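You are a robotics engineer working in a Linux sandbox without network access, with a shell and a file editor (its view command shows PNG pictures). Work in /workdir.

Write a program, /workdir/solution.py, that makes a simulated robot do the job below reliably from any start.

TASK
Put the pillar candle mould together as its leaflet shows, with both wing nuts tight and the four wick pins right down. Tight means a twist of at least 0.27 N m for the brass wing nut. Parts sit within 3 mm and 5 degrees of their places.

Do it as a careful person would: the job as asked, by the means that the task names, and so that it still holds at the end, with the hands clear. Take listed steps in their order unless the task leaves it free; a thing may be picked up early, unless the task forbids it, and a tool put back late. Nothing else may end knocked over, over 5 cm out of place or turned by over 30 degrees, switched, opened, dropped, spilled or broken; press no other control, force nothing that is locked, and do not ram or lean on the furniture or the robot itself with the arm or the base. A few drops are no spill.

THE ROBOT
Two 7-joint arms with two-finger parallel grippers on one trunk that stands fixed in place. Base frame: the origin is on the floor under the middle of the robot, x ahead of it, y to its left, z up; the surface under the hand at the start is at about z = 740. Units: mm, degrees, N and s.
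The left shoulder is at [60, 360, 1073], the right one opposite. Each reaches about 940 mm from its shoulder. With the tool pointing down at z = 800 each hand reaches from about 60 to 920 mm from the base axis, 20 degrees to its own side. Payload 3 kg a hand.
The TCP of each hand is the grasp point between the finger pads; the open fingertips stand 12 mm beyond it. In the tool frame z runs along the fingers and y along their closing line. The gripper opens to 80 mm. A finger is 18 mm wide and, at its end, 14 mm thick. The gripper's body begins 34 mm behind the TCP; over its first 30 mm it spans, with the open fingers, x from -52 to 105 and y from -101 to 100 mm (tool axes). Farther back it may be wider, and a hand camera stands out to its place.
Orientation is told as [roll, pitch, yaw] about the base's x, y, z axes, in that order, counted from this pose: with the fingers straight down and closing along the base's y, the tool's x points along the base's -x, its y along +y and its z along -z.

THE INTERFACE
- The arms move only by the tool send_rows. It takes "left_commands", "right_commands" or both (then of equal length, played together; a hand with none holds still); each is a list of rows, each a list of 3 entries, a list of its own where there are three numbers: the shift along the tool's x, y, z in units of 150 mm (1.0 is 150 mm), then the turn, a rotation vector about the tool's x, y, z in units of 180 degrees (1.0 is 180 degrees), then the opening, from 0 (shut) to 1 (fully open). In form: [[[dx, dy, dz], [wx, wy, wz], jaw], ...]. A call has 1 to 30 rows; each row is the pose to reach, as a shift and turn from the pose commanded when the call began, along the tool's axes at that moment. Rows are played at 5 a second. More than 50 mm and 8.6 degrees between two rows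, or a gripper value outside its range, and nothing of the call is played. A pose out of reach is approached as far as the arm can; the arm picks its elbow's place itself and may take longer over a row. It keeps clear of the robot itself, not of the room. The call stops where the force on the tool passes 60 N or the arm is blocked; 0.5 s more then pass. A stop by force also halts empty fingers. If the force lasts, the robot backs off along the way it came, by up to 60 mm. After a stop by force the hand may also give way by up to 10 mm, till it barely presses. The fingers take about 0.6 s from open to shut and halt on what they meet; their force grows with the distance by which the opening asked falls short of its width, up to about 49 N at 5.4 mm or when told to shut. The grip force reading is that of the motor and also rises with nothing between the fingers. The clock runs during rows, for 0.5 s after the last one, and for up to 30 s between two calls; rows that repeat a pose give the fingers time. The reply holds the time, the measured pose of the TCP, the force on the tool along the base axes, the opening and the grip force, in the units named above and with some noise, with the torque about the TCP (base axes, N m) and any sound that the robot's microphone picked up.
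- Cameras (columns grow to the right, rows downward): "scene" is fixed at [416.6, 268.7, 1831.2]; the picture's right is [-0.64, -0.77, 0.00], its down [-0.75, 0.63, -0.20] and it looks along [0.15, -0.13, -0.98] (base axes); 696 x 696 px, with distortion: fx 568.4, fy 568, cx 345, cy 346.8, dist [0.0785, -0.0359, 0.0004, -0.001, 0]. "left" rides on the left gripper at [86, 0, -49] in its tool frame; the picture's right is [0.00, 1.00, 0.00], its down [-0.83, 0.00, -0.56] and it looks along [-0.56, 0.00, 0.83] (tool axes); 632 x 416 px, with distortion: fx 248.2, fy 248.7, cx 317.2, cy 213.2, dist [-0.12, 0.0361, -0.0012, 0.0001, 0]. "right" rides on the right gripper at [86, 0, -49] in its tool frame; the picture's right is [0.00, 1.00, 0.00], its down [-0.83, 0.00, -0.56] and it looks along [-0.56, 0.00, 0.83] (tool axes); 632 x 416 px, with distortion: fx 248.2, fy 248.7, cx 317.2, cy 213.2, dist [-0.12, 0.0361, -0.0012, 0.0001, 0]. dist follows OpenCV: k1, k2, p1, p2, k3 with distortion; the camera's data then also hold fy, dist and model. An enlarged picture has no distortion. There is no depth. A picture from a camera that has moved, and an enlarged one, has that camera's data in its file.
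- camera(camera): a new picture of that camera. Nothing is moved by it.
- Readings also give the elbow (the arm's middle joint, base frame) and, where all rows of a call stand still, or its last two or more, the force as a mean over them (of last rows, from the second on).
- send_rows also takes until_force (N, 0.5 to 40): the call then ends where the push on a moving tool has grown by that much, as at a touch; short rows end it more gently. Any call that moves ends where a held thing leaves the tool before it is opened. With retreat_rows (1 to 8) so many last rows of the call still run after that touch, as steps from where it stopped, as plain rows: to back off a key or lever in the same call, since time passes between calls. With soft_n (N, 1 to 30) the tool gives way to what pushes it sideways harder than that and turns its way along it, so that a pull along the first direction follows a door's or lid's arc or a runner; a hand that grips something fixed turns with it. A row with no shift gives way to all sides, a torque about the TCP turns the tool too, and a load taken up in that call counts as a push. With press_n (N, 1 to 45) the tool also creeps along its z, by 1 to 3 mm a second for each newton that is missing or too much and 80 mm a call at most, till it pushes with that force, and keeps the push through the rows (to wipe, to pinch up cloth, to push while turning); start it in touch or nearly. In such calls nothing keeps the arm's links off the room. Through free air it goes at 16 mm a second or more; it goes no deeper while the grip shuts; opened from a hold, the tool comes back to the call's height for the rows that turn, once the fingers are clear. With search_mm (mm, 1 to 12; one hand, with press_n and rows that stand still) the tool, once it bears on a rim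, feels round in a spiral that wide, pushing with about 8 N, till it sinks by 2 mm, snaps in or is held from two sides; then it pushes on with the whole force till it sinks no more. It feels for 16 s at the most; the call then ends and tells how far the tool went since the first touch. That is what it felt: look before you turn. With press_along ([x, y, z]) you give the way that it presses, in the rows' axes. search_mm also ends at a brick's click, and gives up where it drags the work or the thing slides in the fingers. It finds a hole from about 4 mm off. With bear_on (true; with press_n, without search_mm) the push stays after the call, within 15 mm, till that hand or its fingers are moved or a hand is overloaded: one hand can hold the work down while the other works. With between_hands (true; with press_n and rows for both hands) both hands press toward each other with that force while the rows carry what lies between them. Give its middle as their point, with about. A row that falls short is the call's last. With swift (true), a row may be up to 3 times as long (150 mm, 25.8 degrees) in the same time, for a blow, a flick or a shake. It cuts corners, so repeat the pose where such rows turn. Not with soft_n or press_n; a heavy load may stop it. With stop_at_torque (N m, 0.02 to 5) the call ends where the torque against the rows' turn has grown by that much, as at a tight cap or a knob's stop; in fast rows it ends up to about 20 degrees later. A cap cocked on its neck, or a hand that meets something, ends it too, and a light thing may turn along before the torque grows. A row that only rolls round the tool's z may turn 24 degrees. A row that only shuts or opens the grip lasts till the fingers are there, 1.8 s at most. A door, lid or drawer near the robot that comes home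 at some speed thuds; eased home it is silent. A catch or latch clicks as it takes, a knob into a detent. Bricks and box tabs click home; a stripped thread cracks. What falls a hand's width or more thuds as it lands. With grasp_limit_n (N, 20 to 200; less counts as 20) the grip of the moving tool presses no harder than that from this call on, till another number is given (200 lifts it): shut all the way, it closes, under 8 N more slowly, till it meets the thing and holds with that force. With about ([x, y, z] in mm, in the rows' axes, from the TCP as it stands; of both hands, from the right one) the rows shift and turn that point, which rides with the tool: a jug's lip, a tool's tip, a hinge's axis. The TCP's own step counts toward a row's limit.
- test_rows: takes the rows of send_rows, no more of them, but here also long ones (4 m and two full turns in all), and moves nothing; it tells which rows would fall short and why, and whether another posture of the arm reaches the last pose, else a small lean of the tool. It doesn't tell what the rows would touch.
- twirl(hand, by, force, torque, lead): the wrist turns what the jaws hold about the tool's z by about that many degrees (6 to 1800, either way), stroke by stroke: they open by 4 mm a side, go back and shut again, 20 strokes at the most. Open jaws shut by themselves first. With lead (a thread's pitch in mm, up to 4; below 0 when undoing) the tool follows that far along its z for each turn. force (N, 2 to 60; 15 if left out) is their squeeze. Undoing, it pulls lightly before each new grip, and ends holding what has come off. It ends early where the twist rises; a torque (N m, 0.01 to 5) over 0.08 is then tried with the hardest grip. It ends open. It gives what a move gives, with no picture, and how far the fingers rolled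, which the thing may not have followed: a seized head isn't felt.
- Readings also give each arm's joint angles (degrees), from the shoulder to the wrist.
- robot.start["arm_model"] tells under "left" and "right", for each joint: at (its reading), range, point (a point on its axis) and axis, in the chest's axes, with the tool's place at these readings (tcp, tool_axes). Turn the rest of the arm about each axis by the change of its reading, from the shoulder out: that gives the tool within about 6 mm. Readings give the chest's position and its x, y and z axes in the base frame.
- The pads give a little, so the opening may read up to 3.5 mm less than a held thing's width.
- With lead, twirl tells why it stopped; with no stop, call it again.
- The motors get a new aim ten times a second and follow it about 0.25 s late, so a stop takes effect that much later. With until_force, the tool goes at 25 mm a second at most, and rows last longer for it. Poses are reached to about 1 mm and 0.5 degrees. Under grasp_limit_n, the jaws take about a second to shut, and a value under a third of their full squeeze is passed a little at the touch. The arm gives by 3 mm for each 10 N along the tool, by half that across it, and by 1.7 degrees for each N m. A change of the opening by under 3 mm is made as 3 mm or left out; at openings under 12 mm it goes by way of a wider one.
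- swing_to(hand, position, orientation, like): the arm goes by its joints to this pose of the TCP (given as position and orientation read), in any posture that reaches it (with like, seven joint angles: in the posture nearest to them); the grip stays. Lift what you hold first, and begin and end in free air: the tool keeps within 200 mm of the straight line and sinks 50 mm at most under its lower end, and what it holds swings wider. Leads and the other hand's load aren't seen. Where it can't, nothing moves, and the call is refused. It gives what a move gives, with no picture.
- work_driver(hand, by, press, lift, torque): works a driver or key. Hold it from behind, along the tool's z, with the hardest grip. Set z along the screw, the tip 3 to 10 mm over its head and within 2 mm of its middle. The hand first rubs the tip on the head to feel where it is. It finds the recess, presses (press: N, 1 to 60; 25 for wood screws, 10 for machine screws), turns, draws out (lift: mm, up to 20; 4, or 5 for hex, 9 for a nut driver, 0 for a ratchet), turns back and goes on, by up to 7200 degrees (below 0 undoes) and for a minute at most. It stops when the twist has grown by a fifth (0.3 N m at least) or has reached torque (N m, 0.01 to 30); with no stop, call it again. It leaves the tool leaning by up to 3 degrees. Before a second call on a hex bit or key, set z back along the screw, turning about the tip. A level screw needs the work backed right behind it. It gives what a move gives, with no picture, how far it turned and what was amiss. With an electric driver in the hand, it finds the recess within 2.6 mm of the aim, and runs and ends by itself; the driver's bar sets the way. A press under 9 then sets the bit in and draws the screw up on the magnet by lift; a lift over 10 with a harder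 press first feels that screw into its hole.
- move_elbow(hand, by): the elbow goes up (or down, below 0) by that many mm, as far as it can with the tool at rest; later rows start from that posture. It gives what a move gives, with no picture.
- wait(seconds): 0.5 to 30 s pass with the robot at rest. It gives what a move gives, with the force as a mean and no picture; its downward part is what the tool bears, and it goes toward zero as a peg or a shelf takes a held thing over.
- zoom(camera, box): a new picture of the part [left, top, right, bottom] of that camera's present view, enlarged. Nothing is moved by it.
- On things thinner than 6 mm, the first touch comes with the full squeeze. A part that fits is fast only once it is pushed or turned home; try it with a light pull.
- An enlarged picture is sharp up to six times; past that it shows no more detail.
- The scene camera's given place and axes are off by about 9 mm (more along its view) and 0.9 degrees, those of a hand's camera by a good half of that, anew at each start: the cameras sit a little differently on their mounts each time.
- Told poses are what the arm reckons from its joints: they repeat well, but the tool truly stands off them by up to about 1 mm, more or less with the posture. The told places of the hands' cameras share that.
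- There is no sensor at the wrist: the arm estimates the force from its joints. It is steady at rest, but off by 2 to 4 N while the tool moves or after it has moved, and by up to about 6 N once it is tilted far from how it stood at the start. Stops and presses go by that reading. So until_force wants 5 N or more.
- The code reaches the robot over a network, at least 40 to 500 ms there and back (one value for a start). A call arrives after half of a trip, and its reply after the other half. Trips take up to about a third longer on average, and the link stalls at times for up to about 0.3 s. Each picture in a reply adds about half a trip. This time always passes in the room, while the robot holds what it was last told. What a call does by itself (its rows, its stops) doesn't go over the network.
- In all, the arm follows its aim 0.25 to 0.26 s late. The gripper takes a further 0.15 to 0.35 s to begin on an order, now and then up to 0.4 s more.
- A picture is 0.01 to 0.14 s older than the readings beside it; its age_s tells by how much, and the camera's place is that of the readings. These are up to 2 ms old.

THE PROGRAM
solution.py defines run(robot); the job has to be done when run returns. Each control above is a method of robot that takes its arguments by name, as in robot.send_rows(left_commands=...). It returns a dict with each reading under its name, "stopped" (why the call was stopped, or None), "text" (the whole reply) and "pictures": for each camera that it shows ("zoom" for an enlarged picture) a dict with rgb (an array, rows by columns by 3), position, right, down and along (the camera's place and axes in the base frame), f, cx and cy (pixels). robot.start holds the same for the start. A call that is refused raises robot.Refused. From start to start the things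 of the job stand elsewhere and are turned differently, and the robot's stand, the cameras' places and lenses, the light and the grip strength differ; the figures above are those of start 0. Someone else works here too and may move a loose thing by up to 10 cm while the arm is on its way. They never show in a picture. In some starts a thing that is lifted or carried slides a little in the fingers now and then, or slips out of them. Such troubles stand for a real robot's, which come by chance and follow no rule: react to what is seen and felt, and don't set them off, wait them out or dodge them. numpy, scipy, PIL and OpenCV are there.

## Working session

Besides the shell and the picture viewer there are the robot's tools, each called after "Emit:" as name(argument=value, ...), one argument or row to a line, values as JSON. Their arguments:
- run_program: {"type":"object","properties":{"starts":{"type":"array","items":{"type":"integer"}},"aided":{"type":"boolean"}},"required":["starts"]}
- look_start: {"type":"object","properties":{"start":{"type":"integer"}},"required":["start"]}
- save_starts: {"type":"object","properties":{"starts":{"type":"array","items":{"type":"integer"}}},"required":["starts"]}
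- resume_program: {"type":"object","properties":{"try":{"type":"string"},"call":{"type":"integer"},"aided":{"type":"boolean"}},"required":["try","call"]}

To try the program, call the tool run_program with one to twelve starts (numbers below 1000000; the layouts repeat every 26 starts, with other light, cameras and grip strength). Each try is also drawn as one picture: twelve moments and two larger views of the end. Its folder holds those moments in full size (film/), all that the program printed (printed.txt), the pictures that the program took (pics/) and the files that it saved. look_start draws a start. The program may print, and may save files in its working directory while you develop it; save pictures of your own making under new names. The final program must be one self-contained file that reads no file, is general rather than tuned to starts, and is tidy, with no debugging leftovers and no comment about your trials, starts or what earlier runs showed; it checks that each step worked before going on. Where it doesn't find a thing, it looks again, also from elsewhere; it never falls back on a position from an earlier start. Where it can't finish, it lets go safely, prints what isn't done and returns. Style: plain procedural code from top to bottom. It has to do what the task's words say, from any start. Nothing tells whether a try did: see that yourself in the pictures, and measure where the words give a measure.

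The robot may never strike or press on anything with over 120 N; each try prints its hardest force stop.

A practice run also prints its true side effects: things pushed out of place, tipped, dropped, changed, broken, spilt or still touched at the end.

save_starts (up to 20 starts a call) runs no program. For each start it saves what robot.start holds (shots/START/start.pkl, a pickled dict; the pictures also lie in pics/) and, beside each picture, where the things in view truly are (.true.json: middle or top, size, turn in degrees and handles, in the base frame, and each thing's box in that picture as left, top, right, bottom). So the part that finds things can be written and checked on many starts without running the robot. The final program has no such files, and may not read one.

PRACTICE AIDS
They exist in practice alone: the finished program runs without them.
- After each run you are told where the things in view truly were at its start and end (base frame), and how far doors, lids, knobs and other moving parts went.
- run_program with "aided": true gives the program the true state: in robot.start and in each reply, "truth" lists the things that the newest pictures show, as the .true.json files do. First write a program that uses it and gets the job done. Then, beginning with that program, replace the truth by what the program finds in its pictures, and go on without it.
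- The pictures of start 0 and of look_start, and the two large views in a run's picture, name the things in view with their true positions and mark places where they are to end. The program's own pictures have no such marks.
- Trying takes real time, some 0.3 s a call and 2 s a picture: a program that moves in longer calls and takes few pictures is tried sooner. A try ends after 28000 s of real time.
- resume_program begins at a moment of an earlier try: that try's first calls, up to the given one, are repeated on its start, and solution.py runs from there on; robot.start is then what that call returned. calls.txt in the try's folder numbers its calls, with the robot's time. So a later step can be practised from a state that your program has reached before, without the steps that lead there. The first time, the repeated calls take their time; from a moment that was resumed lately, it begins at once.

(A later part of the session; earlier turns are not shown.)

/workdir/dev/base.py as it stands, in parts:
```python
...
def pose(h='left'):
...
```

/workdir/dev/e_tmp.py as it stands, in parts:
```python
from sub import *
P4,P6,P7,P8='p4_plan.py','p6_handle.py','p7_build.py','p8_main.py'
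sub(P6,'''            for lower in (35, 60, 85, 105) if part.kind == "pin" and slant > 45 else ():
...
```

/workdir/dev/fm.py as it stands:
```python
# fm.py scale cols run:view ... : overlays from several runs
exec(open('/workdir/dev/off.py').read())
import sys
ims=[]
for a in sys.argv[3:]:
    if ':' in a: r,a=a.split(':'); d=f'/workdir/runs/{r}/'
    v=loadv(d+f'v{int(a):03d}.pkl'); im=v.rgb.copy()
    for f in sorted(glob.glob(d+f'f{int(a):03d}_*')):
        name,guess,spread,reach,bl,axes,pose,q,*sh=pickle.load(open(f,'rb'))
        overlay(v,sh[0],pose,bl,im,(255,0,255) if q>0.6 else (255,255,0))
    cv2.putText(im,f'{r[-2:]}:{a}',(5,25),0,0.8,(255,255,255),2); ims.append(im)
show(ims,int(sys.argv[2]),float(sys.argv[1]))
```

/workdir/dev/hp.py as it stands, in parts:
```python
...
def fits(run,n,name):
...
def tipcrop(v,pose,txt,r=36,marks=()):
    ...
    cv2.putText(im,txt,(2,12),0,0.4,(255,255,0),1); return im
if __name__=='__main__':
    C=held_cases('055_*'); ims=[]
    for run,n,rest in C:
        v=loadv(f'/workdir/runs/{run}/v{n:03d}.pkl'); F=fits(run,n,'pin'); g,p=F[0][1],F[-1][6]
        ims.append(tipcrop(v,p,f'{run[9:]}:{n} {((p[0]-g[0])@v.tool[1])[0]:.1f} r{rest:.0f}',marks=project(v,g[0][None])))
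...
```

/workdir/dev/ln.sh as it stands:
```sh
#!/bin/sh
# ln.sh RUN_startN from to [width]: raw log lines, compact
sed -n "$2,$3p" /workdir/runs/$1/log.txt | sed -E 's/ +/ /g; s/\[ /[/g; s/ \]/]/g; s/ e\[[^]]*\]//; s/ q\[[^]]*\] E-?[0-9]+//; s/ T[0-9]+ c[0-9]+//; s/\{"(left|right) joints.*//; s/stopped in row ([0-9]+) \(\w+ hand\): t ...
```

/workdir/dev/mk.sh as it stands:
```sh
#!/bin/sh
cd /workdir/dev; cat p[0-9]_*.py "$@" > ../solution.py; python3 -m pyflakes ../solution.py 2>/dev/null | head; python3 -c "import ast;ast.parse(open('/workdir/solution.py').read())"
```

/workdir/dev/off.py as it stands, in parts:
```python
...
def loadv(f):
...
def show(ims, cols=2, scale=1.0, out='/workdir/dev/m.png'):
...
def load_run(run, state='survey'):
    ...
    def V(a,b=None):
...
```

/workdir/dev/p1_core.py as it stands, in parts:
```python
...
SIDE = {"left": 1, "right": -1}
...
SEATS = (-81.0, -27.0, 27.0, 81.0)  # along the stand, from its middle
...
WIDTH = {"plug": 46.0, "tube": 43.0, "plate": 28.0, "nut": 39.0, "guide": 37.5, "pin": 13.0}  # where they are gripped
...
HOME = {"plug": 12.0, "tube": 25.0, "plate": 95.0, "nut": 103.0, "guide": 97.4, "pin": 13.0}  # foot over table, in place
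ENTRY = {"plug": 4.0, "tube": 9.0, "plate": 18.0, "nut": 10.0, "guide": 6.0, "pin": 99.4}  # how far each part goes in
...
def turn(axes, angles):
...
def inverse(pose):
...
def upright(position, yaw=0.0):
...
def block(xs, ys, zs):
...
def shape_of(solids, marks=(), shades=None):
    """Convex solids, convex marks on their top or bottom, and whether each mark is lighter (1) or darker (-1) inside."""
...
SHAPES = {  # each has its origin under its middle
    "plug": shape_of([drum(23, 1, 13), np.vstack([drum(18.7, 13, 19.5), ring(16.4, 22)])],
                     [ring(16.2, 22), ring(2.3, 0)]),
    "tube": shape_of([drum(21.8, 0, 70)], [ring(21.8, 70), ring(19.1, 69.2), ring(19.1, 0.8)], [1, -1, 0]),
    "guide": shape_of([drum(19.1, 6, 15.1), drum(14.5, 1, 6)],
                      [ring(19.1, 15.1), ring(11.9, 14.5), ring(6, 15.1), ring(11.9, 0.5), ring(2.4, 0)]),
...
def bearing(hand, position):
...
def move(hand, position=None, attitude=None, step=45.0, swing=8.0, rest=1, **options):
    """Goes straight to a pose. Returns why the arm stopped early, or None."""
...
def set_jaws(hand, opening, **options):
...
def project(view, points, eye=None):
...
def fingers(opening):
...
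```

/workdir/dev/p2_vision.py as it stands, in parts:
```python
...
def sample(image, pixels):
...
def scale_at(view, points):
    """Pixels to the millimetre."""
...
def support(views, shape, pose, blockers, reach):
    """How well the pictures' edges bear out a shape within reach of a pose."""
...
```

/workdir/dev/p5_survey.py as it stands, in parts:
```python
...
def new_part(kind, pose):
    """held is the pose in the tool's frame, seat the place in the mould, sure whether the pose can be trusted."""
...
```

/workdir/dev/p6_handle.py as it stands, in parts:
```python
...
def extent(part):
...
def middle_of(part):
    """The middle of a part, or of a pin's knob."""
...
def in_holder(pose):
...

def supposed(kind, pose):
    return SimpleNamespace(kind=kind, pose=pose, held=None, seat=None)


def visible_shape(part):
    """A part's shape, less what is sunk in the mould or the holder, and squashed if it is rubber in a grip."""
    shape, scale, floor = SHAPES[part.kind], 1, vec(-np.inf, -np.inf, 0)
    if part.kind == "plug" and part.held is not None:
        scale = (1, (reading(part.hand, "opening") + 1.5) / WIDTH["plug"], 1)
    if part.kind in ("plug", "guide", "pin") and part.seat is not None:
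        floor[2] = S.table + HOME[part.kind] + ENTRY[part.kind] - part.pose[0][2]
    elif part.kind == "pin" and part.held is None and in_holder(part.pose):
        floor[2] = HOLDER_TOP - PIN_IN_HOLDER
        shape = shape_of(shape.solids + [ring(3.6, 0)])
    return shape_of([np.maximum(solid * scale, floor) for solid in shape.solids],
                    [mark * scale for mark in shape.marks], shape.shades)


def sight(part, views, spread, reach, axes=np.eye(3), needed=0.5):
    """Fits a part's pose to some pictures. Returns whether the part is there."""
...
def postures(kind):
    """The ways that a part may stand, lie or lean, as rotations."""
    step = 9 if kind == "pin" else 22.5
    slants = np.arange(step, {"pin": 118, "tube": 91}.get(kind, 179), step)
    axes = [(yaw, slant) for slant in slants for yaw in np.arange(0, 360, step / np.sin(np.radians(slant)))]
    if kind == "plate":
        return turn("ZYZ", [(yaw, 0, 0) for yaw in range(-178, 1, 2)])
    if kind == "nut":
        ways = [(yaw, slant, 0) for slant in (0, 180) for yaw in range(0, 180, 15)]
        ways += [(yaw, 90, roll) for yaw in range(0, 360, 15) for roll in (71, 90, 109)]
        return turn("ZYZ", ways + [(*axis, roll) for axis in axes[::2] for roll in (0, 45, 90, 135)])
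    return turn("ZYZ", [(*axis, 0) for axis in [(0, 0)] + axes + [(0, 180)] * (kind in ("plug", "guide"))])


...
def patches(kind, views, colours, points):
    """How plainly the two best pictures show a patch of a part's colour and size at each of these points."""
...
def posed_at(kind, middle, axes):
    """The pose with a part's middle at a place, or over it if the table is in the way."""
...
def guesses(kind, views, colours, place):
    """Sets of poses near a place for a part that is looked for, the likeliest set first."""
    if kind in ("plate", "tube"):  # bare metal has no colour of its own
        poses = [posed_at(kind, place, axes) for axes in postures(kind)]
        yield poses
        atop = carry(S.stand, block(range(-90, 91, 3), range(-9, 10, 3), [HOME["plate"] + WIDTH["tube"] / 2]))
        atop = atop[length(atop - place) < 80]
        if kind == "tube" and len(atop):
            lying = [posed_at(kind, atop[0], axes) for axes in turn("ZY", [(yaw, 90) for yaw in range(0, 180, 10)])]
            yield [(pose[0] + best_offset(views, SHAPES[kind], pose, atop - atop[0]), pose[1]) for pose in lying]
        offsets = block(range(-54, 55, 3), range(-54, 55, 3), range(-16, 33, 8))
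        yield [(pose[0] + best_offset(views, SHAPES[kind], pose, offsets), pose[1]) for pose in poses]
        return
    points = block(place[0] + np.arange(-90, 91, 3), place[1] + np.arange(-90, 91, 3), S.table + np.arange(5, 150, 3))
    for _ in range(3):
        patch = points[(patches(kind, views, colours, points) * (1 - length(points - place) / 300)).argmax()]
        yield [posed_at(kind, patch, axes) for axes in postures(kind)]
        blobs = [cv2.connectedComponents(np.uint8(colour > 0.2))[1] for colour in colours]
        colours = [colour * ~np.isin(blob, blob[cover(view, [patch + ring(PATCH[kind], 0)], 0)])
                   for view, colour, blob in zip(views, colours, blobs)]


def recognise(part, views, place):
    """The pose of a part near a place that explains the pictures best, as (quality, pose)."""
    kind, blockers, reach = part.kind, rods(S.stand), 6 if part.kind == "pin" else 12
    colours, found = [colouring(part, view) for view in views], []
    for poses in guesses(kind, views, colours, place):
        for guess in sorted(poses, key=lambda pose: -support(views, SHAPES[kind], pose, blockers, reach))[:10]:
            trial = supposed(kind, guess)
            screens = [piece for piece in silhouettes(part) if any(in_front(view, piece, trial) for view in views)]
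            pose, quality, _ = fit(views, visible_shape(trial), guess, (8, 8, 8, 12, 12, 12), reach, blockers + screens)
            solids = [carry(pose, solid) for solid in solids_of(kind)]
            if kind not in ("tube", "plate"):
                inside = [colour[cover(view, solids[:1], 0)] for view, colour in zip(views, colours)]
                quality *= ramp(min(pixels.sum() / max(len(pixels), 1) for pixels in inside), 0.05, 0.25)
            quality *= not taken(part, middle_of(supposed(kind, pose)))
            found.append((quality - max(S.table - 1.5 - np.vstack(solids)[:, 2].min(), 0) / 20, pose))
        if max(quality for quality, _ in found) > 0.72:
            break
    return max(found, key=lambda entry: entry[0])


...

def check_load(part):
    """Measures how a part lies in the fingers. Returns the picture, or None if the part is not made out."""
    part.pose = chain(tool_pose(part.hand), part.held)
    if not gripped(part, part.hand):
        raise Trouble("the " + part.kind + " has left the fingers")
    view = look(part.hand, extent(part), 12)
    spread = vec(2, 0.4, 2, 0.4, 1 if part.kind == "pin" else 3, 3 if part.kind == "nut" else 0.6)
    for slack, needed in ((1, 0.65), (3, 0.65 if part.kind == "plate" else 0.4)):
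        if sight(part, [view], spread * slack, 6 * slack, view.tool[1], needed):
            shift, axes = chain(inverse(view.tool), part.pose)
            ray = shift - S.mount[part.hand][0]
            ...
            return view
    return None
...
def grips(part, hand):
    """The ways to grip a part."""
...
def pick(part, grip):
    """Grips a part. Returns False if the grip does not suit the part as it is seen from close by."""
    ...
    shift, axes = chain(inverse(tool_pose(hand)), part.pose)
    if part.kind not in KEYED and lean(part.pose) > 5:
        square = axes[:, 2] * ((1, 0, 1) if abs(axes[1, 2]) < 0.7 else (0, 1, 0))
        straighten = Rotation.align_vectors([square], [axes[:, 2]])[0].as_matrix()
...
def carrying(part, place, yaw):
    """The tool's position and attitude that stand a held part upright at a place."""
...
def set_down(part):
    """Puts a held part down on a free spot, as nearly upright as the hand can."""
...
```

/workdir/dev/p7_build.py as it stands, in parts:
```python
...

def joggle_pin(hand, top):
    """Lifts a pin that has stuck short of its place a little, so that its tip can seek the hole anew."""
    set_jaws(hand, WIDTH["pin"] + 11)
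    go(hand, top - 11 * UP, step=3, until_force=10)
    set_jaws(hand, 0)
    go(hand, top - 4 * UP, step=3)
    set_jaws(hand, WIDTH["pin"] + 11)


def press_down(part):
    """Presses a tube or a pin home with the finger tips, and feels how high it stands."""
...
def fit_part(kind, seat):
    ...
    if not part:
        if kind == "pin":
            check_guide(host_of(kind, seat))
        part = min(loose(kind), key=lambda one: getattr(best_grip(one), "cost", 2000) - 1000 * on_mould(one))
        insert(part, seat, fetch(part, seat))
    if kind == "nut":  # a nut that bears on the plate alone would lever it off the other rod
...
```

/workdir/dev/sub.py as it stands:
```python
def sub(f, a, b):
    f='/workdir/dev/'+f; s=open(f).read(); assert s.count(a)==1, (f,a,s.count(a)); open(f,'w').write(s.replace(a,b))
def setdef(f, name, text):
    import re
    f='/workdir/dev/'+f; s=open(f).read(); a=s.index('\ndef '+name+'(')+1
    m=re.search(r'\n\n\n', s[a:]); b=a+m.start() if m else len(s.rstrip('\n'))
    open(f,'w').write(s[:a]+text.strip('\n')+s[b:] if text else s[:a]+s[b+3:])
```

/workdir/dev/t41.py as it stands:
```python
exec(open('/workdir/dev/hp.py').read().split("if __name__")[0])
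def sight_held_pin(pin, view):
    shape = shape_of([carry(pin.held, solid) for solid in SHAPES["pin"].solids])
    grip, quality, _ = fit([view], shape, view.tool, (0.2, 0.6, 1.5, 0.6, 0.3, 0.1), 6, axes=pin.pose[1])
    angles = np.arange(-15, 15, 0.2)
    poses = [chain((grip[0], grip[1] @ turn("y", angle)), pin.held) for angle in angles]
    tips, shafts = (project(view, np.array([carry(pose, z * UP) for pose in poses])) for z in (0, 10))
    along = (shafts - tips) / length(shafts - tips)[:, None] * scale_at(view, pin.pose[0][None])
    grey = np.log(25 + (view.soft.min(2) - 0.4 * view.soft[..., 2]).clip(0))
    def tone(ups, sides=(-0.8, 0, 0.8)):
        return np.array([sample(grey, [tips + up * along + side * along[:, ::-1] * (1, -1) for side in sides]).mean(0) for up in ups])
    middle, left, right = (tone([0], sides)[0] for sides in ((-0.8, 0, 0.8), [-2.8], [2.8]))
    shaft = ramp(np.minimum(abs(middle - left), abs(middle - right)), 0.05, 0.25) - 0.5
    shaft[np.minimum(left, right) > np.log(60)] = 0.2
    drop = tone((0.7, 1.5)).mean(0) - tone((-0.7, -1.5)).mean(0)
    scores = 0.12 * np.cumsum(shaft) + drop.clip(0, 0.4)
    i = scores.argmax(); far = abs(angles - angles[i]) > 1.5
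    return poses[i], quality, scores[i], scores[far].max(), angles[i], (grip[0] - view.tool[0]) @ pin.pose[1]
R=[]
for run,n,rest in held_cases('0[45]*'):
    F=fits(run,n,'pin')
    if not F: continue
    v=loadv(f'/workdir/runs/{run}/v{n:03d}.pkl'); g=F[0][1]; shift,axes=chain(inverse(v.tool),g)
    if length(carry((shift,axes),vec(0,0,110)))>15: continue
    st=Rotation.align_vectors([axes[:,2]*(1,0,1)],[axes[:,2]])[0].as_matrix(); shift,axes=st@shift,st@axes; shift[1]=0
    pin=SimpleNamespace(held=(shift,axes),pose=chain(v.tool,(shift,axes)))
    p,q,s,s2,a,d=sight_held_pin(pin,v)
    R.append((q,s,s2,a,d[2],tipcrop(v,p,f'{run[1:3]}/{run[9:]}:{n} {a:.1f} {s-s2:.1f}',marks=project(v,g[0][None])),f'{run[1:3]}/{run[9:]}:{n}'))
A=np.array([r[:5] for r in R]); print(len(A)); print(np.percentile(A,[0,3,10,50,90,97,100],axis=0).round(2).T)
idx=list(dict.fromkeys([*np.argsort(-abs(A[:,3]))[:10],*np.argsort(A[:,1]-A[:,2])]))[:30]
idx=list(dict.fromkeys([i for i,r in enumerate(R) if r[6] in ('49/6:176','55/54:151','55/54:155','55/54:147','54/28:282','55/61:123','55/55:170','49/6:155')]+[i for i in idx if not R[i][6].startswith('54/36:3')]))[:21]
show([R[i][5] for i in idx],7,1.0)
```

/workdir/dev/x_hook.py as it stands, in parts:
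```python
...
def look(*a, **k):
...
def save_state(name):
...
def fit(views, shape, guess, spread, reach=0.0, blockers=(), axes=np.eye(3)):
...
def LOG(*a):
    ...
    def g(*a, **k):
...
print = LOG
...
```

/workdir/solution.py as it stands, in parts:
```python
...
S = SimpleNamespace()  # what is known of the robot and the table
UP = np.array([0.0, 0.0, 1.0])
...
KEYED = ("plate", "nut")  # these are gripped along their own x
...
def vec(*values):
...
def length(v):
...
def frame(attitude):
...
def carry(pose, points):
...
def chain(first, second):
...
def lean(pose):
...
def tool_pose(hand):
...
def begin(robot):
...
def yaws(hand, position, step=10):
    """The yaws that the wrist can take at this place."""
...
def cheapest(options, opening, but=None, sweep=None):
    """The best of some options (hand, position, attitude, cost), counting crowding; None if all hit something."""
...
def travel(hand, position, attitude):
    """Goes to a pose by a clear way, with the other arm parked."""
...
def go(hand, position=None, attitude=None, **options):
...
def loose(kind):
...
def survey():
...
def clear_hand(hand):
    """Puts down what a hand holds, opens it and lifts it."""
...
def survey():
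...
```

```bash
cd /workdir/dev; cat > x_p.py <<'E'


def run(robot):
    begin(robot); survey()
    guide = min(loose('guide'), key=lambda g: length(g.pose[0] - vec(520, 150, 750)))
    for k, (pin, want) in enumerate(zip(sorted(loose('pin'), key=lambda p: p.pose[0][0]), (-40, 0, 20, -20))):
        try:
            grip = cheapest([(*g[:3], g[3] + 2 * abs(g[2][1] - want)) for g in grips(pin, 'left')], 26, pin)
            if not grip or not pick(pin, grip): continue
            for place in (guide.pose[0] + 27 * UP, carry(S.plate_rest, (54, 0, 30))):
                way = cheapest([('left', *carrying(pin, place, yaw), 0) for yaw in yaws('left', place, 6)], 24)
                if not way: continue
                travel('left', way.position, way.attitude); start, views = way.position, []
                for side in (14, -14, 0):
                    go('left', start + side * frame(way.attitude)[:, 1] + abs(side) / 2 * UP)
                    pin.pose = chain(tool_pose('left'), pin.held)
                    views.append(look('left', extent(pin), 20)); sight(pin, views[-1:], vec(2, .4, 2, .4, 1, .6), 6, views[-1].tool[1], 0.6)
                LOG('TRIPLE', grip.attitude[1])
            set_down(pin)
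        except Trouble as e:
            LOG('Setback', e); clear_hand('left')
    save_state('end')
E
python3 - <<'E'
from sub import *
sub('p6_handle.py','''    if part.kind not in KEYED and lean(part.pose) > 5:
        square''','''    if part.kind == "pin" or part.kind not in KEYED and lean(part.pose) > 5:
        square''')
E
./mk.sh x_hook.py x_p.py; grep -n "def run\|def LOG\|def save_state\|^LIMIT" ../solution.py
```

```text
2032:def run(robot):
2058:def save_state(name):
2075:def LOG(*a):
2079:LIMIT = [3600, 9]
2130:def run(robot):
2139:def run(robot):
```

Emit:
run_program(
  starts=[6,55,62,40],
)

```text
start 6: the program ran to its end; ended at 344 s after 182 calls; force stops 0; side effects: none; picture: runs/056_start6/film.png
truly, at the start (base frame, mm): mould stand middle [615.0, 132.0, 788.0], turned -90.0 degrees; red tip plug middle [401.0, 61.0, 743.0], turned -107.0 degrees; mould tube middle [530.0, 408.0, 767.0], turned -115.0 degrees; blue pin guide middle [596.0, -133.0, 739.0], turned 17.0 degrees; wick pin middle [638.0, -249.0, 795.0], turned -76.0 degrees; red tip plug middle [873.0, 443.0, 743.0], turned -149.0 degrees; mould tube middle [684.0, 399.0, 767.0], turned -13.0 degrees; blue pin guide middle [524.0, -40.0, 739.0], turned 115.0 degrees; wick pin middle [678.0, -239.0, 795.0], turned -76.0 degrees; red tip plug middle [373.0, 266.0, 743.0], turned -47.0 degrees; mould tube middle [781.0, 246.0, 767.0], turned -35.0 degrees; blue pin guide middle [689.0, -81.0, 739.0], turned 78.0 degrees; wick pin middle [721.0, -226.0, 795.0], turned -76.0 degrees; red tip plug middle [783.0, 420.0, 743.0], turned -122.0 degrees; mould tube middle [478.0, 310.0, 767.0], turned -161.0 degrees; blue pin guide middle [897.0, -219.0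, 739.0], turned -131.0 degrees
truly, at the end (base frame, mm): mould stand middle [615.0, 132.0, 788.0], turned -90.0 degrees; red tip plug middle [401.0, 61.0, 743.0], turned -107.0 degrees; mould tube middle [530.0, 408.0, 767.0], turned -115.0 degrees; blue pin guide middle [596.0, -133.0, 739.0], turned 17.0 degrees; wick pin middle [487.0, -62.0, 736.0], turned 152.0 degrees; red tip plug middle [873.0, 443.0, 743.0], turned -149.0 degrees; mould tube middle [684.0, 399.0, 767.0], turned -13.0 degrees; blue pin guide middle [524.0, -40.0, 739.0], turned 115.0 degrees; wick pin middle [458.0, 34.0, 736.0], turned 122.0 degrees; red tip plug middle [373.0, 266.0, 743.0], turned -47.0 degrees; mould tube middle [781.0, 246.0, 767.0], turned -35.0 degrees; blue pin guide middle [689.0, -81.0, 739.0], turned 78.0 degrees; wick pin middle [582.0, -74.0, 736.0], turned 140.0 degrees; red tip plug middle [783.0, 420.0, 743.0], turned -122.0 degrees; mould tube middle [478.0, 310.0, 767.0], turned -161.0 degrees; blue pin guide middle [897.0, -219.0, 739.0], turned -131.0 degrees

start 55: the program ran to its end; ended at 325 s after 219 calls; force stops 0; side effects: none; picture: runs/056_start55/film.png
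truly, at the start (base frame, mm): mould stand middle [685.0, 178.0, 787.0], turned -97.0 degrees; red tip plug middle [763.0, 380.0, 741.0], turned 102.0 degrees; mould tube middle [485.0, 147.0, 765.0], turned -155.0 degrees; blue pin guide middle [754.0, -84.0, 738.0], turned -154.0 degrees; wick pin middle [562.0, -181.0, 794.0], turned -94.0 degrees; red tip plug middle [468.0, 290.0, 741.0], turned 174.0 degrees; mould tube middle [660.0, 439.0, 765.0], turned -86.0 degrees; blue pin guide middle [482.0, 70.0, 738.0], turned -29.0 degrees; wick pin middle [604.0, -184.0, 794.0], turned -93.0 degrees; red tip plug middle [552.0, 358.0, 741.0], turned 141.0 degrees; mould tube middle [802.0, 445.0, 765.0], turned 3.0 degrees; blue pin guide middle [587.0, 110.0, 738.0], turned 22.0 degrees; wick pin middle [648.0, -185.0, 794.0], turned -94.0 degrees; red tip plug middle [784.0, 290.0, 741.0], turned -94.0 degrees; mould tube middle [923.0, 385.0, 765.0], turned 46.0 degrees; blue pin guide middle [493.0, 1.0, 738.0], turned 56.0 degrees
truly, at the end (base frame, mm): mould stand middle [685.0, 178.0, 787.0], turned -97.0 degrees; red tip plug middle [763.0, 380.0, 741.0], turned 102.0 degrees; mould tube middle [485.0, 147.0, 765.0], turned -155.0 degrees; blue pin guide middle [754.0, -84.0, 738.0], turned -154.0 degrees; wick pin middle [522.0, 426.0, 735.0], turned -1.0 degrees; red tip plug middle [468.0, 290.0, 741.0], turned 174.0 degrees; mould tube middle [660.0, 439.0, 765.0], turned -86.0 degrees; blue pin guide middle [482.0, 70.0, 738.0], turned -29.0 degrees; wick pin middle [489.0, -72.0, 735.0], turned 111.0 degrees; red tip plug middle [552.0, 358.0, 741.0], turned 141.0 degrees; mould tube middle [802.0, 445.0, 765.0], turned 3.0 degrees; blue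 pin guide middle [587.0, 110.0, 738.0], turned 22.0 degrees; wick pin middle [531.0, 221.0, 735.0], turned -105.0 degrees; red tip plug middle [784.0, 290.0, 741.0], turned -94.0 degrees; mould tube middle [923.0, 385.0, 765.0], turned 46.0 degrees; blue pin guide middle [493.0, 1.0, 738.0], turned 56.0 degrees

start 62: the program ran to its end; ended at 326 s after 209 calls; force stops 0; side effects: none; picture: runs/056_start62/film.png
truly, at the start (base frame, mm): mould stand middle [667.0, 142.0, 803.0], turned -90.0 degrees; red tip plug middle [549.0, 311.0, 758.0], turned -131.0 degrees; mould tube middle [705.0, 445.0, 782.0], turned 160.0 degrees; blue pin guide middle [735.0, -87.0, 754.0], turned 2.0 degrees; wick pin middle [536.0, -147.0, 811.0], turned -79.0 degrees; red tip plug middle [578.0, 412.0, 758.0], turned 27.0 degrees; mould tube middle [435.0, 301.0, 782.0], turned -25.0 degrees; blue pin guide middle [603.0, -244.0, 754.0], turned 172.0 degrees; wick pin middle [577.0, -138.0, 811.0], turned -79.0 degrees; red tip plug middle [497.0, 125.0, 758.0], turned 90.0 degrees; mould tube middle [771.0, 304.0, 782.0], turned 102.0 degrees; blue pin guide middle [852.0, -180.0, 754.0], turned -167.0 degrees; wick pin middle [620.0, -128.0, 811.0], turned -79.0 degrees; red tip plug middle [934.0, 414.0, 758.0], turned 86.0 degrees; mould tube middle [784.0, 395.0, 782.0], turned 54.0 degrees; blue pin guide middle [807.0, -82.0, 754.0], turned 6.0 degrees
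truly, at the end (base frame, mm): mould stand middle [667.0, 142.0, 803.0], turned -90.0 degrees; red tip plug middle [549.0, 311.0, 758.0], turned -131.0 degrees; mould tube middle [705.0, 445.0, 782.0], turned 160.0 degrees; blue pin guide middle [735.0, -87.0, 754.0], turned 2.0 degrees; wick pin middle [533.0, 43.0, 751.0], turned 155.0 degrees; red tip plug middle [578.0, 412.0, 758.0], turned 27.0 degrees; mould tube middle [435.0, 301.0, 782.0], turned -25.0 degrees; blue pin guide middle [603.0, -244.0, 754.0], turned 172.0 degrees; wick pin middle [462.0, 407.0, 751.0], turned 4.0 degrees; red tip plug middle [497.0, 125.0, 758.0], turned 90.0 degrees; mould tube middle [771.0, 304.0, 782.0], turned 102.0 degrees; blue pin guide middle [852.0, -180.0, 754.0], turned -167.0 degrees; wick pin middle [512.0, 198.0, 751.0], turned 63.0 degrees; red tip plug middle [934.0, 414.0, 758.0], turned 86.0 degrees; mould tube middle [784.0, 395.0, 782.0], turned 54.0 degrees; blue pin guide middle [807.0, -82.0, 754.0], turned 6.0 degrees

start 40: the program ran to its end; ended at 308 s after 214 calls; force stops 0; side effects: none; picture: runs/056_start40/film.png
truly, at the start (base frame, mm): mould stand middle [672.0, 190.0, 788.0], turned -94.0 degrees; red tip plug middle [497.0, 286.0, 742.0], turned 43.0 degrees; mould tube middle [628.0, 424.0, 766.0], turned 104.0 degrees; blue pin guide middle [563.0, 93.0, 739.0], turned 162.0 degrees; wick pin middle [682.0, -93.0, 795.0], turned -105.0 degrees; red tip plug middle [507.0, 391.0, 742.0], turned -120.0 degrees; mould tube middle [793.0, 380.0, 766.0], turned -137.0 degrees; blue pin guide middle [479.0, 127.0, 739.0], turned 19.0 degrees; wick pin middle [722.0, -104.0, 795.0], turned -105.0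 degrees; red tip plug middle [750.0, 478.0, 742.0], turned -14.0 degrees; mould tube middle [951.0, 448.0, 766.0], turned -178.0 degrees; blue pin guide middle [669.0, -21.0, 739.0], turned -135.0 degrees; wick pin middle [765.0, -114.0, 795.0], turned -105.0 degrees; red tip plug middle [828.0, 458.0, 742.0], turned 112.0 degrees; mould tube middle [436.0, 382.0, 766.0], turned 92.0 degrees; blue pin guide middle [564.0, -145.0, 739.0], turned 122.0 degrees
truly, at the end (base frame, mm): mould stand middle [672.0, 190.0, 788.0], turned -94.0 degrees; red tip plug middle [497.0, 286.0, 742.0], turned 43.0 degrees; mould tube middle [628.0, 424.0, 766.0], turned 104.0 degrees; blue pin guide middle [563.0, 93.0, 739.0], turned 162.0 degrees; wick pin middle [445.0, 0.0, 736.0], turned -166.0 degrees; red tip plug middle [507.0, 391.0, 742.0], turned -120.0 degrees; mould tube middle [793.0, 380.0, 766.0], turned -137.0 degrees; blue pin guide middle [479.0, 127.0, 739.0], turned 19.0 degrees; wick pin middle [497.0, 467.0, 736.0], turned -16.0 degrees; red tip plug middle [750.0, 478.0, 742.0], turned -14.0 degrees; mould tube middle [951.0, 448.0, 766.0], turned -178.0 degrees; blue pin guide middle [669.0, -21.0, 739.0], turned -135.0 degrees; wick pin middle [448.0, -155.0, 736.0], turned 75.0 degrees; red tip plug middle [828.0, 458.0, 742.0], turned 112.0 degrees; mould tube middle [436.0, 382.0, 766.0], turned 92.0 degrees; blue pin guide middle [564.0, -145.0, 739.0], turned 122.0 degrees
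```

```bash
cd /workdir/dev; cat > t43.py <<'E'
exec(open('/workdir/dev/hp.py').read().split("if __name__")[0])
def tip_scores(view, holds):
    """How plainly a picture shows the end of a pin's shaft, for each of some ways that it may lie in the fingers."""
    tips, shafts = (project(view, carry(view.tool, np.array([carry(held, z * UP) for held in holds]))) for z in (0, 10))
    along = (shafts - tips) / length(shafts - tips)[:, None] * scale_at(view, carry(view.tool, holds[0][0][None]))
    image = np.log(25 + np.dstack([view.soft, (view.soft.min(2) - 0.4 * view.soft[..., 2]).clip(0)])) * np.float32((1, 1, 1, W))

    def tone(ups, sides=(-0.7, 0, 0.7)):
        return sample(image, [tips + up * along + side * along[:, ::-1] * (1, -1) for up in ups for side in sides]).mean(0)
    metal = tone((1.5, 2.5, 3.5))
    flanks = np.minimum(*(length(metal - tone((1.5, 2.5, 3.5), [side])) for side in (-2.8, 2.8)))
    return np.sqrt(np.minimum(length(tone((0.5, 1.2)) - tone((-0.5, -1.2))), flanks))
def sight_held_pin(pin, views):
    view=views[-1]
    shape = shape_of([carry(pin.held, solid) for solid in SHAPES["pin"].solids])
    grip, quality, _ = fit([view], shape, view.tool, (0.2, 0.6, 1.5, 0.6, 0.3, 0.1), 6, axes=pin.pose[1])
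    shift,axes=chain(inverse(view.tool),grip)
    angles = np.arange(-12, 12, 0.15)
    holds = [chain((shift, axes @ turn("y", angle)), pin.held) for angle in angles]
    each=np.array([tip_scores(v,holds) for v in views])
    scores=(each.min(0)+each.mean(0))*(1-abs(angles)/30)
    i = scores.argmax(); far = abs(angles - angles[i]) > 1.5
    return holds[i], quality, scores[i], scores[far].max(), angles[i]
W=1.5
R=[]
for f in sorted(glob.glob('/workdir/runs/056_*/log.txt')):
    run=f.split('/')[3]; T=open(f).read()
    for chunk in T.split('TRIPLE')[:-1]:
        ns=[int(n) for n in re.findall(r'fit pin v(\d+)',chunk)[-3:]]; V=[loadv(f'/workdir/runs/{run}/v{n:03d}.pkl') for n in ns]
        g=fits(run,ns[-1],'pin')[0][1]; pin=SimpleNamespace(held=chain(inverse(V[-1].tool),g),pose=g)
        h,q,s,s2,a=sight_held_pin(pin,V)
        ims=[tipcrop(v,chain(v.tool,h),'',r=30,marks=project(v,carry(v.tool,pin.held[0][None])))[:,22:-22] for v in V]
        im=np.ascontiguousarray(np.hstack(ims+[np.zeros((120,6,3),np.uint8)])); cv2.putText(im,f'{run[9:]}:{ns[0]} {a:.1f} q{q:.2f} {s:.2f}/{s2:.2f}',(2,12),0,0.45,(255,255,0),1)
        R.append((q,s,s2,a,im))
A=np.array([r[:4] for r in R]); print(len(A)); print(np.percentile(A,[0,10,50,90,100],axis=0).round(2).T); print(A[:,3].round(1))
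show([R[i][4] for i in np.argsort(A[:,1]-A[:,2])[:16]],4,1.0)
E
python3 t43.py
```

```text
30
[[ 0.62  0.76  0.87  0.93  0.96]
 [ 0.67  0.79  1.14  1.66  2.05]
 [ 0.4   0.45  0.6   0.84  0.91]
 [-1.2  -0.63  0.38  2.12  5.1 ]]
[-1.  -0.9  0.   0.3  0.2  0.3 -0.1 -1.2 -0.6 -0.3  2.1  0.9  0.6  0.8 -0.3  1.2  5.1  0.3  0.2  0.5  0.6  0.6  2.3  2.4  0.9  0.5  1.1  0.6  0.2 -0.3]
```

View /workdir/dev/m.png

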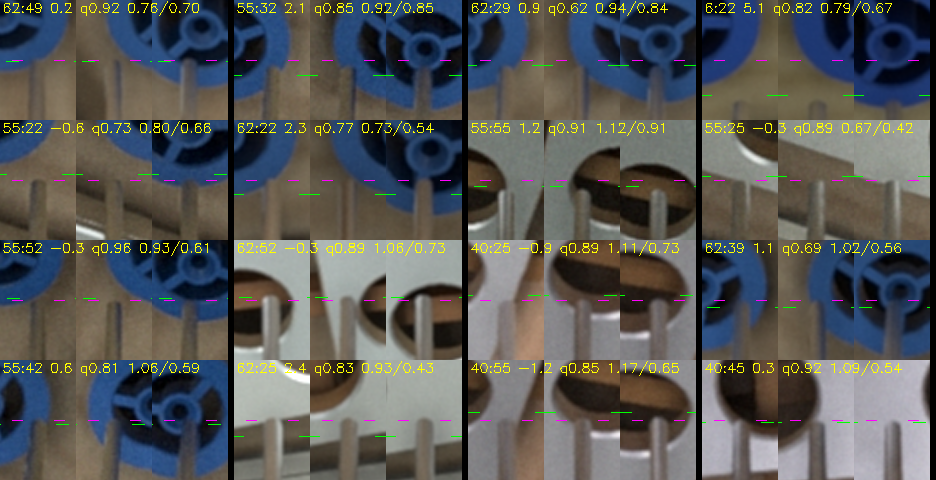

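```bash
cd /workdir/dev; python3 - <<'E'
s=open('t43.py').read()
a=s.index("def tip_scores"); b=s.index("    i = scores.argmax()")
s=s[:a]+'''def along_shaft(view, holds):
    """For ways that a pin may lie in the fingers: how a picture changes across its tip, and on both sides just behind it."""
    tips, shafts = (project(view, carry(view.tool, np.array([carry(held, z * UP) for held in holds]))) for z in (0, 10))
    along = (shafts - tips) / length(shafts - tips)[:, None] * scale_at(view, carry(view.tool, holds[0][0][None]))

    def tone(ups, sides=(-0.7, 0, 0.7)):
        return np.log(25 + sample(view.soft, [tips + up * along + side * along[:, ::-1] * (1, -1) for up in ups for side in sides]).mean(0))
    flanks = [length(tone((1.5, 2.5), [1.1 * side]) - tone((1.5, 2.5), [2.7 * side])) for side in (-1, 1)]
    return length(tone((0.5, 1.2)) - tone((-0.5, -1.2))), np.min(flanks, 0)
def sight_held_pin(pin, views):
    view=views[-1]
    shape = shape_of([carry(pin.held, solid) for solid in SHAPES["pin"].solids])
    grip, quality, _ = fit([view], shape, view.tool, (0.2, 0.6, 1.5, 0.6, 0.3, 0.1), 6, axes=pin.pose[1])
    shift,axes=chain(inverse(view.tool),grip)
    angles = np.arange(-12, 12, 0.15)
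    holds = [chain((shift, axes @ turn("y", angle)), pin.held) for angle in angles]
    ends, flanks = np.exp(np.log(0.03 + np.array([along_shaft(v,holds) for v in views])).mean(0))
    behind = np.array([flanks[max(i - 16, 0):i + 1].min() for i in range(len(angles))])
    scores = np.sqrt(ends * behind) * (1-abs(angles)/20)
'''+s[b:]
s=s.replace("[:16]]","[:12]]")
open('t43.py','w').write(s)
E
python3 t43.py
```

```text
30
[[ 0.62  0.76  0.87  0.93  0.96]
 [ 0.15  0.2   0.29  0.56  0.63]
 [ 0.07  0.09  0.13  0.19  0.23]
 [-1.05 -0.46  0.3   1.2   2.7 ]]
[-1.  -0.3  0.2  0.3  0.6 -0.4 -0.1 -0.6 -0.3 -0.3  1.2  1.2  0.8  0.6 -0.1  0.  -0.6  0.3  0.5  0.5  0.5  0.5  2.6  2.7  0.   0.3  1.1  0.8  0.5  0.2]
```

View /workdir/dev/m.png

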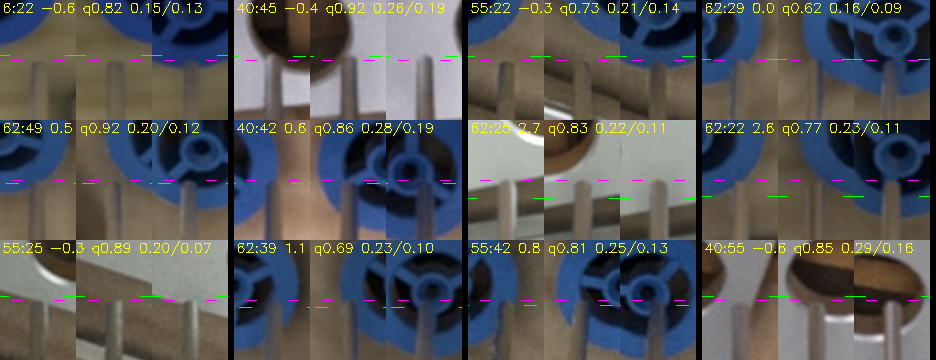

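```bash
cd /workdir/dev; for r in 85 82 90; do n=$(grep -n "not made out" /workdir/runs/055_start$r/log.txt | head -1 | cut -d: -f1); ./ln.sh 055_start$r $((n-14)) $((n-1)) 110 | grep "fit\|grasp\|200"; ./ln.sh 055_start$r $((n-3)) $((n-3)) 110; done; v() { grep -B1 -m1 "not made out" /workdir/runs/055_start$1/log.txt | grep -o " v[0-9]*" | tr -d ' v'; }; python3 fm.py 0.55 3 055_start85:$(v 85) 055_start82:$(v 82) 055_start90:$(v 90)
```

```text
 fit pin v125 q0.62 n50 d[4.67 -7.22 -0.] r[-1.69 -0.49 0.02]
 r 3r p[770.4 -233.7 864.8] a[-4.7 0.1 0.] F[0.2 2.4 0.5] Tz0.09 o12.7 g41.2 t1341.4 {'grasp_limit_n': 200} 
 fit pin v126 q0.45 n46 d[-0.59 0.67 0.69] r[-0.11 0.65 0.]
 fit pin v126 q0.38 n47 d[13.63 5.63 1.25] r[-1.43 3.17 0.06]
 r 2r p[644.9 47.7 984.3] a[50.2 0.6 -1.6] F[-0.7 0.1 -0.4] Tz0.08 o12.7 g41.2 t1347.6 
 fit plate v63 q0.93 n241 d[2.24 2.42 0.21] r[-0.04 0.03 -0.22]
 l 3r p[795.7 75.5 771.2] a[-188.1 5.1 -0.3] F[2.1 -0.9 -0.5] Tz0.14 o29.4 g31.4 t566.2 {'grasp_limit_n': 200}
 fit plate v64 q0.63 n134 d[-2.74 0.03 0.77] r[-0.02 0.68 -0.07]
 fit plate v64 q0.60 n137 d[7.83 -0.92 0.4] r[0.05 4.96 0.09]
 l 2r p[679.6 65.2 883.1] a[-191.2 5.2 -0.2] F[0. -0.1 -3.6] Tz0.2 o28.0 g31.9 t571.0 
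 l 3r p[764.6 311.4 769.9] a[-179.7 14.8 0.1] F[-0.9 -0.7 -2.] Tz0.15 o28.1 g42.1 t960.3 {'grasp_limit_n': 200
 fit plate v111 q0.82 n191 d[2.68 -0.36 0.04] r[0. -0.03 0.2]
 fit stand v111 q0.97 n72 d[0.54 -0.4 -0.] r[-0. 0. 0.]
 fit plate v112 q0.32 n103 d[0.8 -0. 2.71] r[-0.44 2.41 -0.48]
 fit plate v112 q0.39 n115 d[4.15 -0.93 1.87] r[-1.84 3.81 -3.43]
 l 3r p[642.8 311.3 879.1] a[-168.9 15. 0.2] F[-1.7 0.6 -3.7] Tz-0.03 o27.9 g41.9 t969.6 
```

View /workdir/dev/m.png

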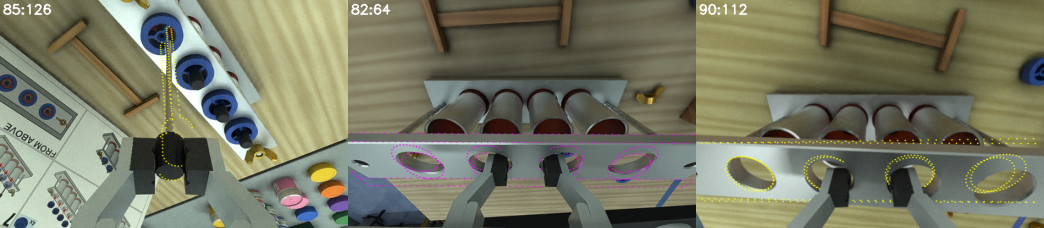

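```bash
cd /workdir/dev; python3 - <<'E'
from sub import *
sub('p6_handle.py','''def supposed(kind, pose):''','''def in_tube(pose):
    """Whether a pin with this pose stands in one of the mould's tubes, so that the guide hides its lower end."""
    x, y, z = carry(inverse(S.stand), pose[0])
    return S.tight and lean(pose) < 10 and abs(x) < 100 and abs(y) < 19 and HOME["pin"] - 4 < z < HOME["guide"]


def supposed(kind, pose):''')
sub('p6_handle.py','''    if part.kind in ("plug", "guide", "pin") and part.seat is not None:
        floor[2] = S.table + HOME[part.kind] + ENTRY[part.kind] - part.pose[0][2]
    elif part.kind == "pin" and part.held is None and in_holder(part.pose):''','''    free_pin = part.kind == "pin" and part.held is None
    if part.kind in ("plug", "guide", "pin") and part.seat is not None or free_pin and in_tube(part.pose):
        floor[2] = S.table + HOME[part.kind] + ENTRY[part.kind] - part.pose[0][2]
    elif free_pin and in_holder(part.pose):''')
sub('p6_handle.py','''def check_load(part):''','''def sight_held_pin(pin, view):
    """Fits a held pin to a picture, but for its swing between the pads, which its outline hardly tells."""
    shape = shape_of([carry(pin.held, solid) for solid in SHAPES["pin"].solids])
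    for slack, needed in ((1, 0.6), (3, 0.45)):
        pose, quality, _ = fit([view], shape, view.tool, (0.2, 0.6, 1.5 * slack, 0.6 * slack, 0.3, 0.1), 6 * slack, (), pin.pose[1])
        if quality > needed:
            pin.pose = chain(pose, pin.held)
            pin.held = chain(inverse(view.tool), pin.pose)
            return True
    return False


def tip_contrasts(view, holds):
    """For ways that a pin may lie in the fingers: how a picture changes across its tip, and across both flanks behind it."""
    tips, shafts = (project(view, carry(view.tool, np.array([carry(held, z * UP) for held in holds]))) for z in (0, 10))
    along = (shafts - tips) / length(shafts - tips)[:, None] * scale_at(view, carry(view.tool, holds[0][0][None]))

    def tone(ups, sides=(-0.7, 0, 0.7)):
        pixels = [tips + up * along + side * along[:, ::-1] * (1, -1) for up in ups for side in sides]
        return np.log(25 + sample(view.soft, pixels).mean(0))
    flanks = [length(tone((1.5, 2.5), [1.1 * side]) - tone((1.5, 2.5), [2.7 * side])) for side in (-1, 1)]
    return length(tone((0.5, 1.2)) - tone((-0.5, -1.2))), np.min(flanks, 0)


def find_tip(pin, view):
    """Measures the swing of a held pin by its tip, as seen against three different backgrounds."""
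    hand, start, views = pin.hand, S.at[pin.hand], [view]
    for side, up in ((20, 10), (-9, 22)):
        move(hand, start + side * view.tool[1][:, 1] + up * UP)
        pin.pose = chain(tool_pose(hand), pin.held)
        views.append(look(hand, extent(pin), 20))
    angles = np.arange(-12, 12, 0.15)
    holds = [chain((np.zeros(3), turn("y", angle)), pin.held) for angle in angles]
    ends, flanks = np.exp(np.log(0.03 + np.array([tip_contrasts(one, holds) for one in views])).mean(0))
    scores = np.sqrt(ends * [flanks[max(k - 16, 0):k + 1].min() for k in range(len(angles))]) * (1 - abs(angles) / 20)
    print("TIP", angles[scores.argmax()], scores.max(), scores[abs(angles - angles[scores.argmax()]) > 1.5].max(), S.att[hand][1])
    if scores.max() > 0.12:  # else the knob hides it
        pin.held = holds[scores.argmax()]


def check_load(part):''')
sub('p6_handle.py','''    view = look(part.hand, extent(part), 12)
    spread = vec(2, 0.4, 2, 0.4, 1 if part.kind == "pin" else 3, 3 if part.kind == "nut" else 0.6)''','''    view = look(part.hand, extent(part), 20 if part.kind == "pin" else 12)
    if part.kind == "pin":
        return view if sight_held_pin(part, view) else None
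    spread = vec(2, 0.4, 2, 0.4, 3, 3 if part.kind == "nut" else 0.6)''')
sub('p7_build.py','''        if kind == "plate":
            yaw +=''','''        if kind == "pin":
            find_tip(part, view)
        if kind == "plate":
            yaw +=''')
setdef('p7_build.py','joggle_pin','''def joggle_pin(hand, top):
    """Lifts a pin that has stuck askew a little, from two sides in turn, so that the flat pads set it upright."""
    for yaw in (bearing(hand, top) - SIDE[hand] * vec(0, 90)):
        S.jaw[hand] = WIDTH["pin"] + 11
        go(hand, top + 3 * UP, (yaw, 0, 0), swing=23)
        go(hand, top - 12 * UP, step=3, until_force=10)
        set_jaws(hand, 0, grasp_limit_n=200)
        go(hand, top - 5 * UP, step=3)
        set_jaws(hand, WIDTH["pin"] + 11)
''')
E
cat > t44.py <<'E'
# re-run recognise on logged pin examines near the mould
exec(open('/workdir/dev/off.py').read())
import re,sys
run=sys.argv[1]; load_run(run,'end'); S.tight=True; d=f'/workdir/runs/{run}/'; L=open(d+'log.txt').read(); k=0; out=[]
allp=[p for p in S.parts if p.kind=='pin']; rest=[p for p in S.parts if p.kind!='pin']
for m in re.finditer(r'recognise pin v\[(\d+), (\d+)\] at \[([^\]]*)\]\nEXAMINE \w+ ([\d.]+) \[([^\]]*)\]',L):
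    place=vec(*map(float,m[3].split())); loc=carry(inverse(S.stand),place)
    if abs(loc[1])>100 or abs(loc[0])>170: continue
    k+=1
    if k>int(sys.argv[2]): break
    seat=float(re.findall(r'=== pin (\S+)',L[:m.start()])[-1])
    S.parts=list(rest)
    for s in SEATS:
        if s<seat: new_part('pin',upright(carry(S.stand,(s,0,13)))); S.parts[-1].seat=s
    V=[loadv(d+f'v{int(m[i]):03d}.pkl') for i in (1,2)]
    q,pose=recognise(SimpleNamespace(kind='pin'),V,place); mid=middle_of(supposed('pin',pose))
    out.append(f"{m[1]}: {float(m[4]):.2f}>{q:.2f} moved{length(mid-vec(*map(float,m[5].split()))):.0f} {(carry(inverse(S.stand),mid)-(seat,0,120.7)).round().astype(int).tolist()} l{lean(pose):.0f}{'T'*bool(in_tube(pose))}")
print(run,'; '.join(out))
E
nproc; for r in 055_start55 055_start61 054_start36 054_start28 054_start27 054_start31 054_start32 054_start39 054_start41 054_start63 054_start67; do python3 t44.py $r 2 & done; wait
```

```text
2
054_start63 339: 0.00>0.00 moved1 [70, 1, -27] l36
054_start27 230: 0.00>0.01 moved1 [-9, -5, -14] l35
054_start31 243: 0.02>0.02 moved1 [3, 5, -8] l16
054_start28 255: 0.00>0.00 moved0 [-4, 1, -3] l25
055_start61 134: 0.50>0.51 moved1 [-11, 2, 0] l20; 141: 0.60>0.93 moved0 [-11, 3, 0] l5T
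054_start67 245: 0.00>0.00 moved2 [-10, 68, -16] l76; 252: 0.94>0.94 moved0 [-2, 46, -112] l87
054_start39 185: 0.02>0.02 moved0 [-8, 3, 5] l18; 192: 0.88>0.88 moved0 [64, -101, -114] l92
054_start32 233: 0.03>0.04 moved8 [7, -1, -14] l29; 240: 0.89>0.89 moved0 [228, 52, -113] l87
054_start41 210: 0.00>0.00 moved5 [9, 20, -8] l24; 217: 0.89>0.89 moved0 [178, 45, -109] l87
054_start36 222: 0.46>0.43 moved0 [3, -2, 0] l19; 229: 0.39>0.39 moved0 [4, 2, -9] l36
055_start55 180: 0.43>0.46 moved9 [1, -3, -4] l8T; 187: 0.56>0.56 moved0 [2, 3, 1] l31
```

```bash
cd /workdir/dev; python3 - <<'E'
from sub import *
sub('p6_handle.py','''        for guess in sorted(poses, key=lambda pose: -support(views, SHAPES[kind], pose, blockers, reach))[:10]:
            trial = supposed(kind, guess)
''','''        trials = [supposed(kind, pose) for pose in poses]
        for trial in sorted(trials, key=lambda one: -support(views, visible_shape(one), one.pose, blockers, reach))[:10]:
''')
sub('p6_handle.py','''visible_shape(trial), guess, (8,''','''visible_shape(trial), trial.pose, (8,''')
sub('p6_handle.py','''    points = block(place[0] + np.arange(-90, 91, 3)''','''    knobs = carry(S.stand, block(np.add.outer(SEATS, range(-12, 13, 2)).ravel(), range(-12, 13, 2), range(121, 150, 3)))
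    if kind == "pin" and S.tight and length(knobs - place).min() < 60:  # it may stand in a guide
        yield [posed_at(kind, knob, np.eye(3)) for knob in knobs[np.argsort(-patches(kind, views, colours, knobs))[:60]]]
    points = block(place[0] + np.arange(-90, 91, 3)''')
E
for r in 055_start55 055_start61 054_start36 054_start28 054_start27 054_start31 054_start32 054_start39 054_start41 054_start63; do python3 t44.py $r 2 & done; wait
```

```text
055_start61 134: 0.50>0.96 moved0 [-11, 3, 1] l10T; 141: 0.60>0.86 moved1 [-12, 3, 0] l2T
054_start36 222: 0.46>0.86 moved1 [2, -1, 0] l3T; 229: 0.39>0.93 moved10 [2, -1, 0] l2T
055_start55 180: 0.43>0.75 moved1 [1, 2, 4] l2T; 187: 0.56>0.79 moved4 [-1, 1, 3] l7T
054_start63 339: 0.00>0.00 moved1 [70, 1, -27] l36
054_start31 243: 0.02>0.02 moved1 [3, 5, -8] l16
054_start27 230: 0.00>0.01 moved1 [-9, -5, -14] l35
054_start28 255: 0.00>0.00 moved3 [-5, 3, -4] l2T
054_start41 210: 0.00>0.00 moved48 [52, 3, -3] l9T; 217: 0.89>0.89 moved0 [178, 45, -109] l87
054_start39 185: 0.02>0.05 moved8 [-6, 0, -1] l4T; 192: 0.88>0.88 moved0 [64, -101, -114] l92
054_start32 233: 0.03>0.04 moved8 [7, -1, -14] l29; 240: 0.89>0.89 moved0 [228, 52, -113] l87
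```

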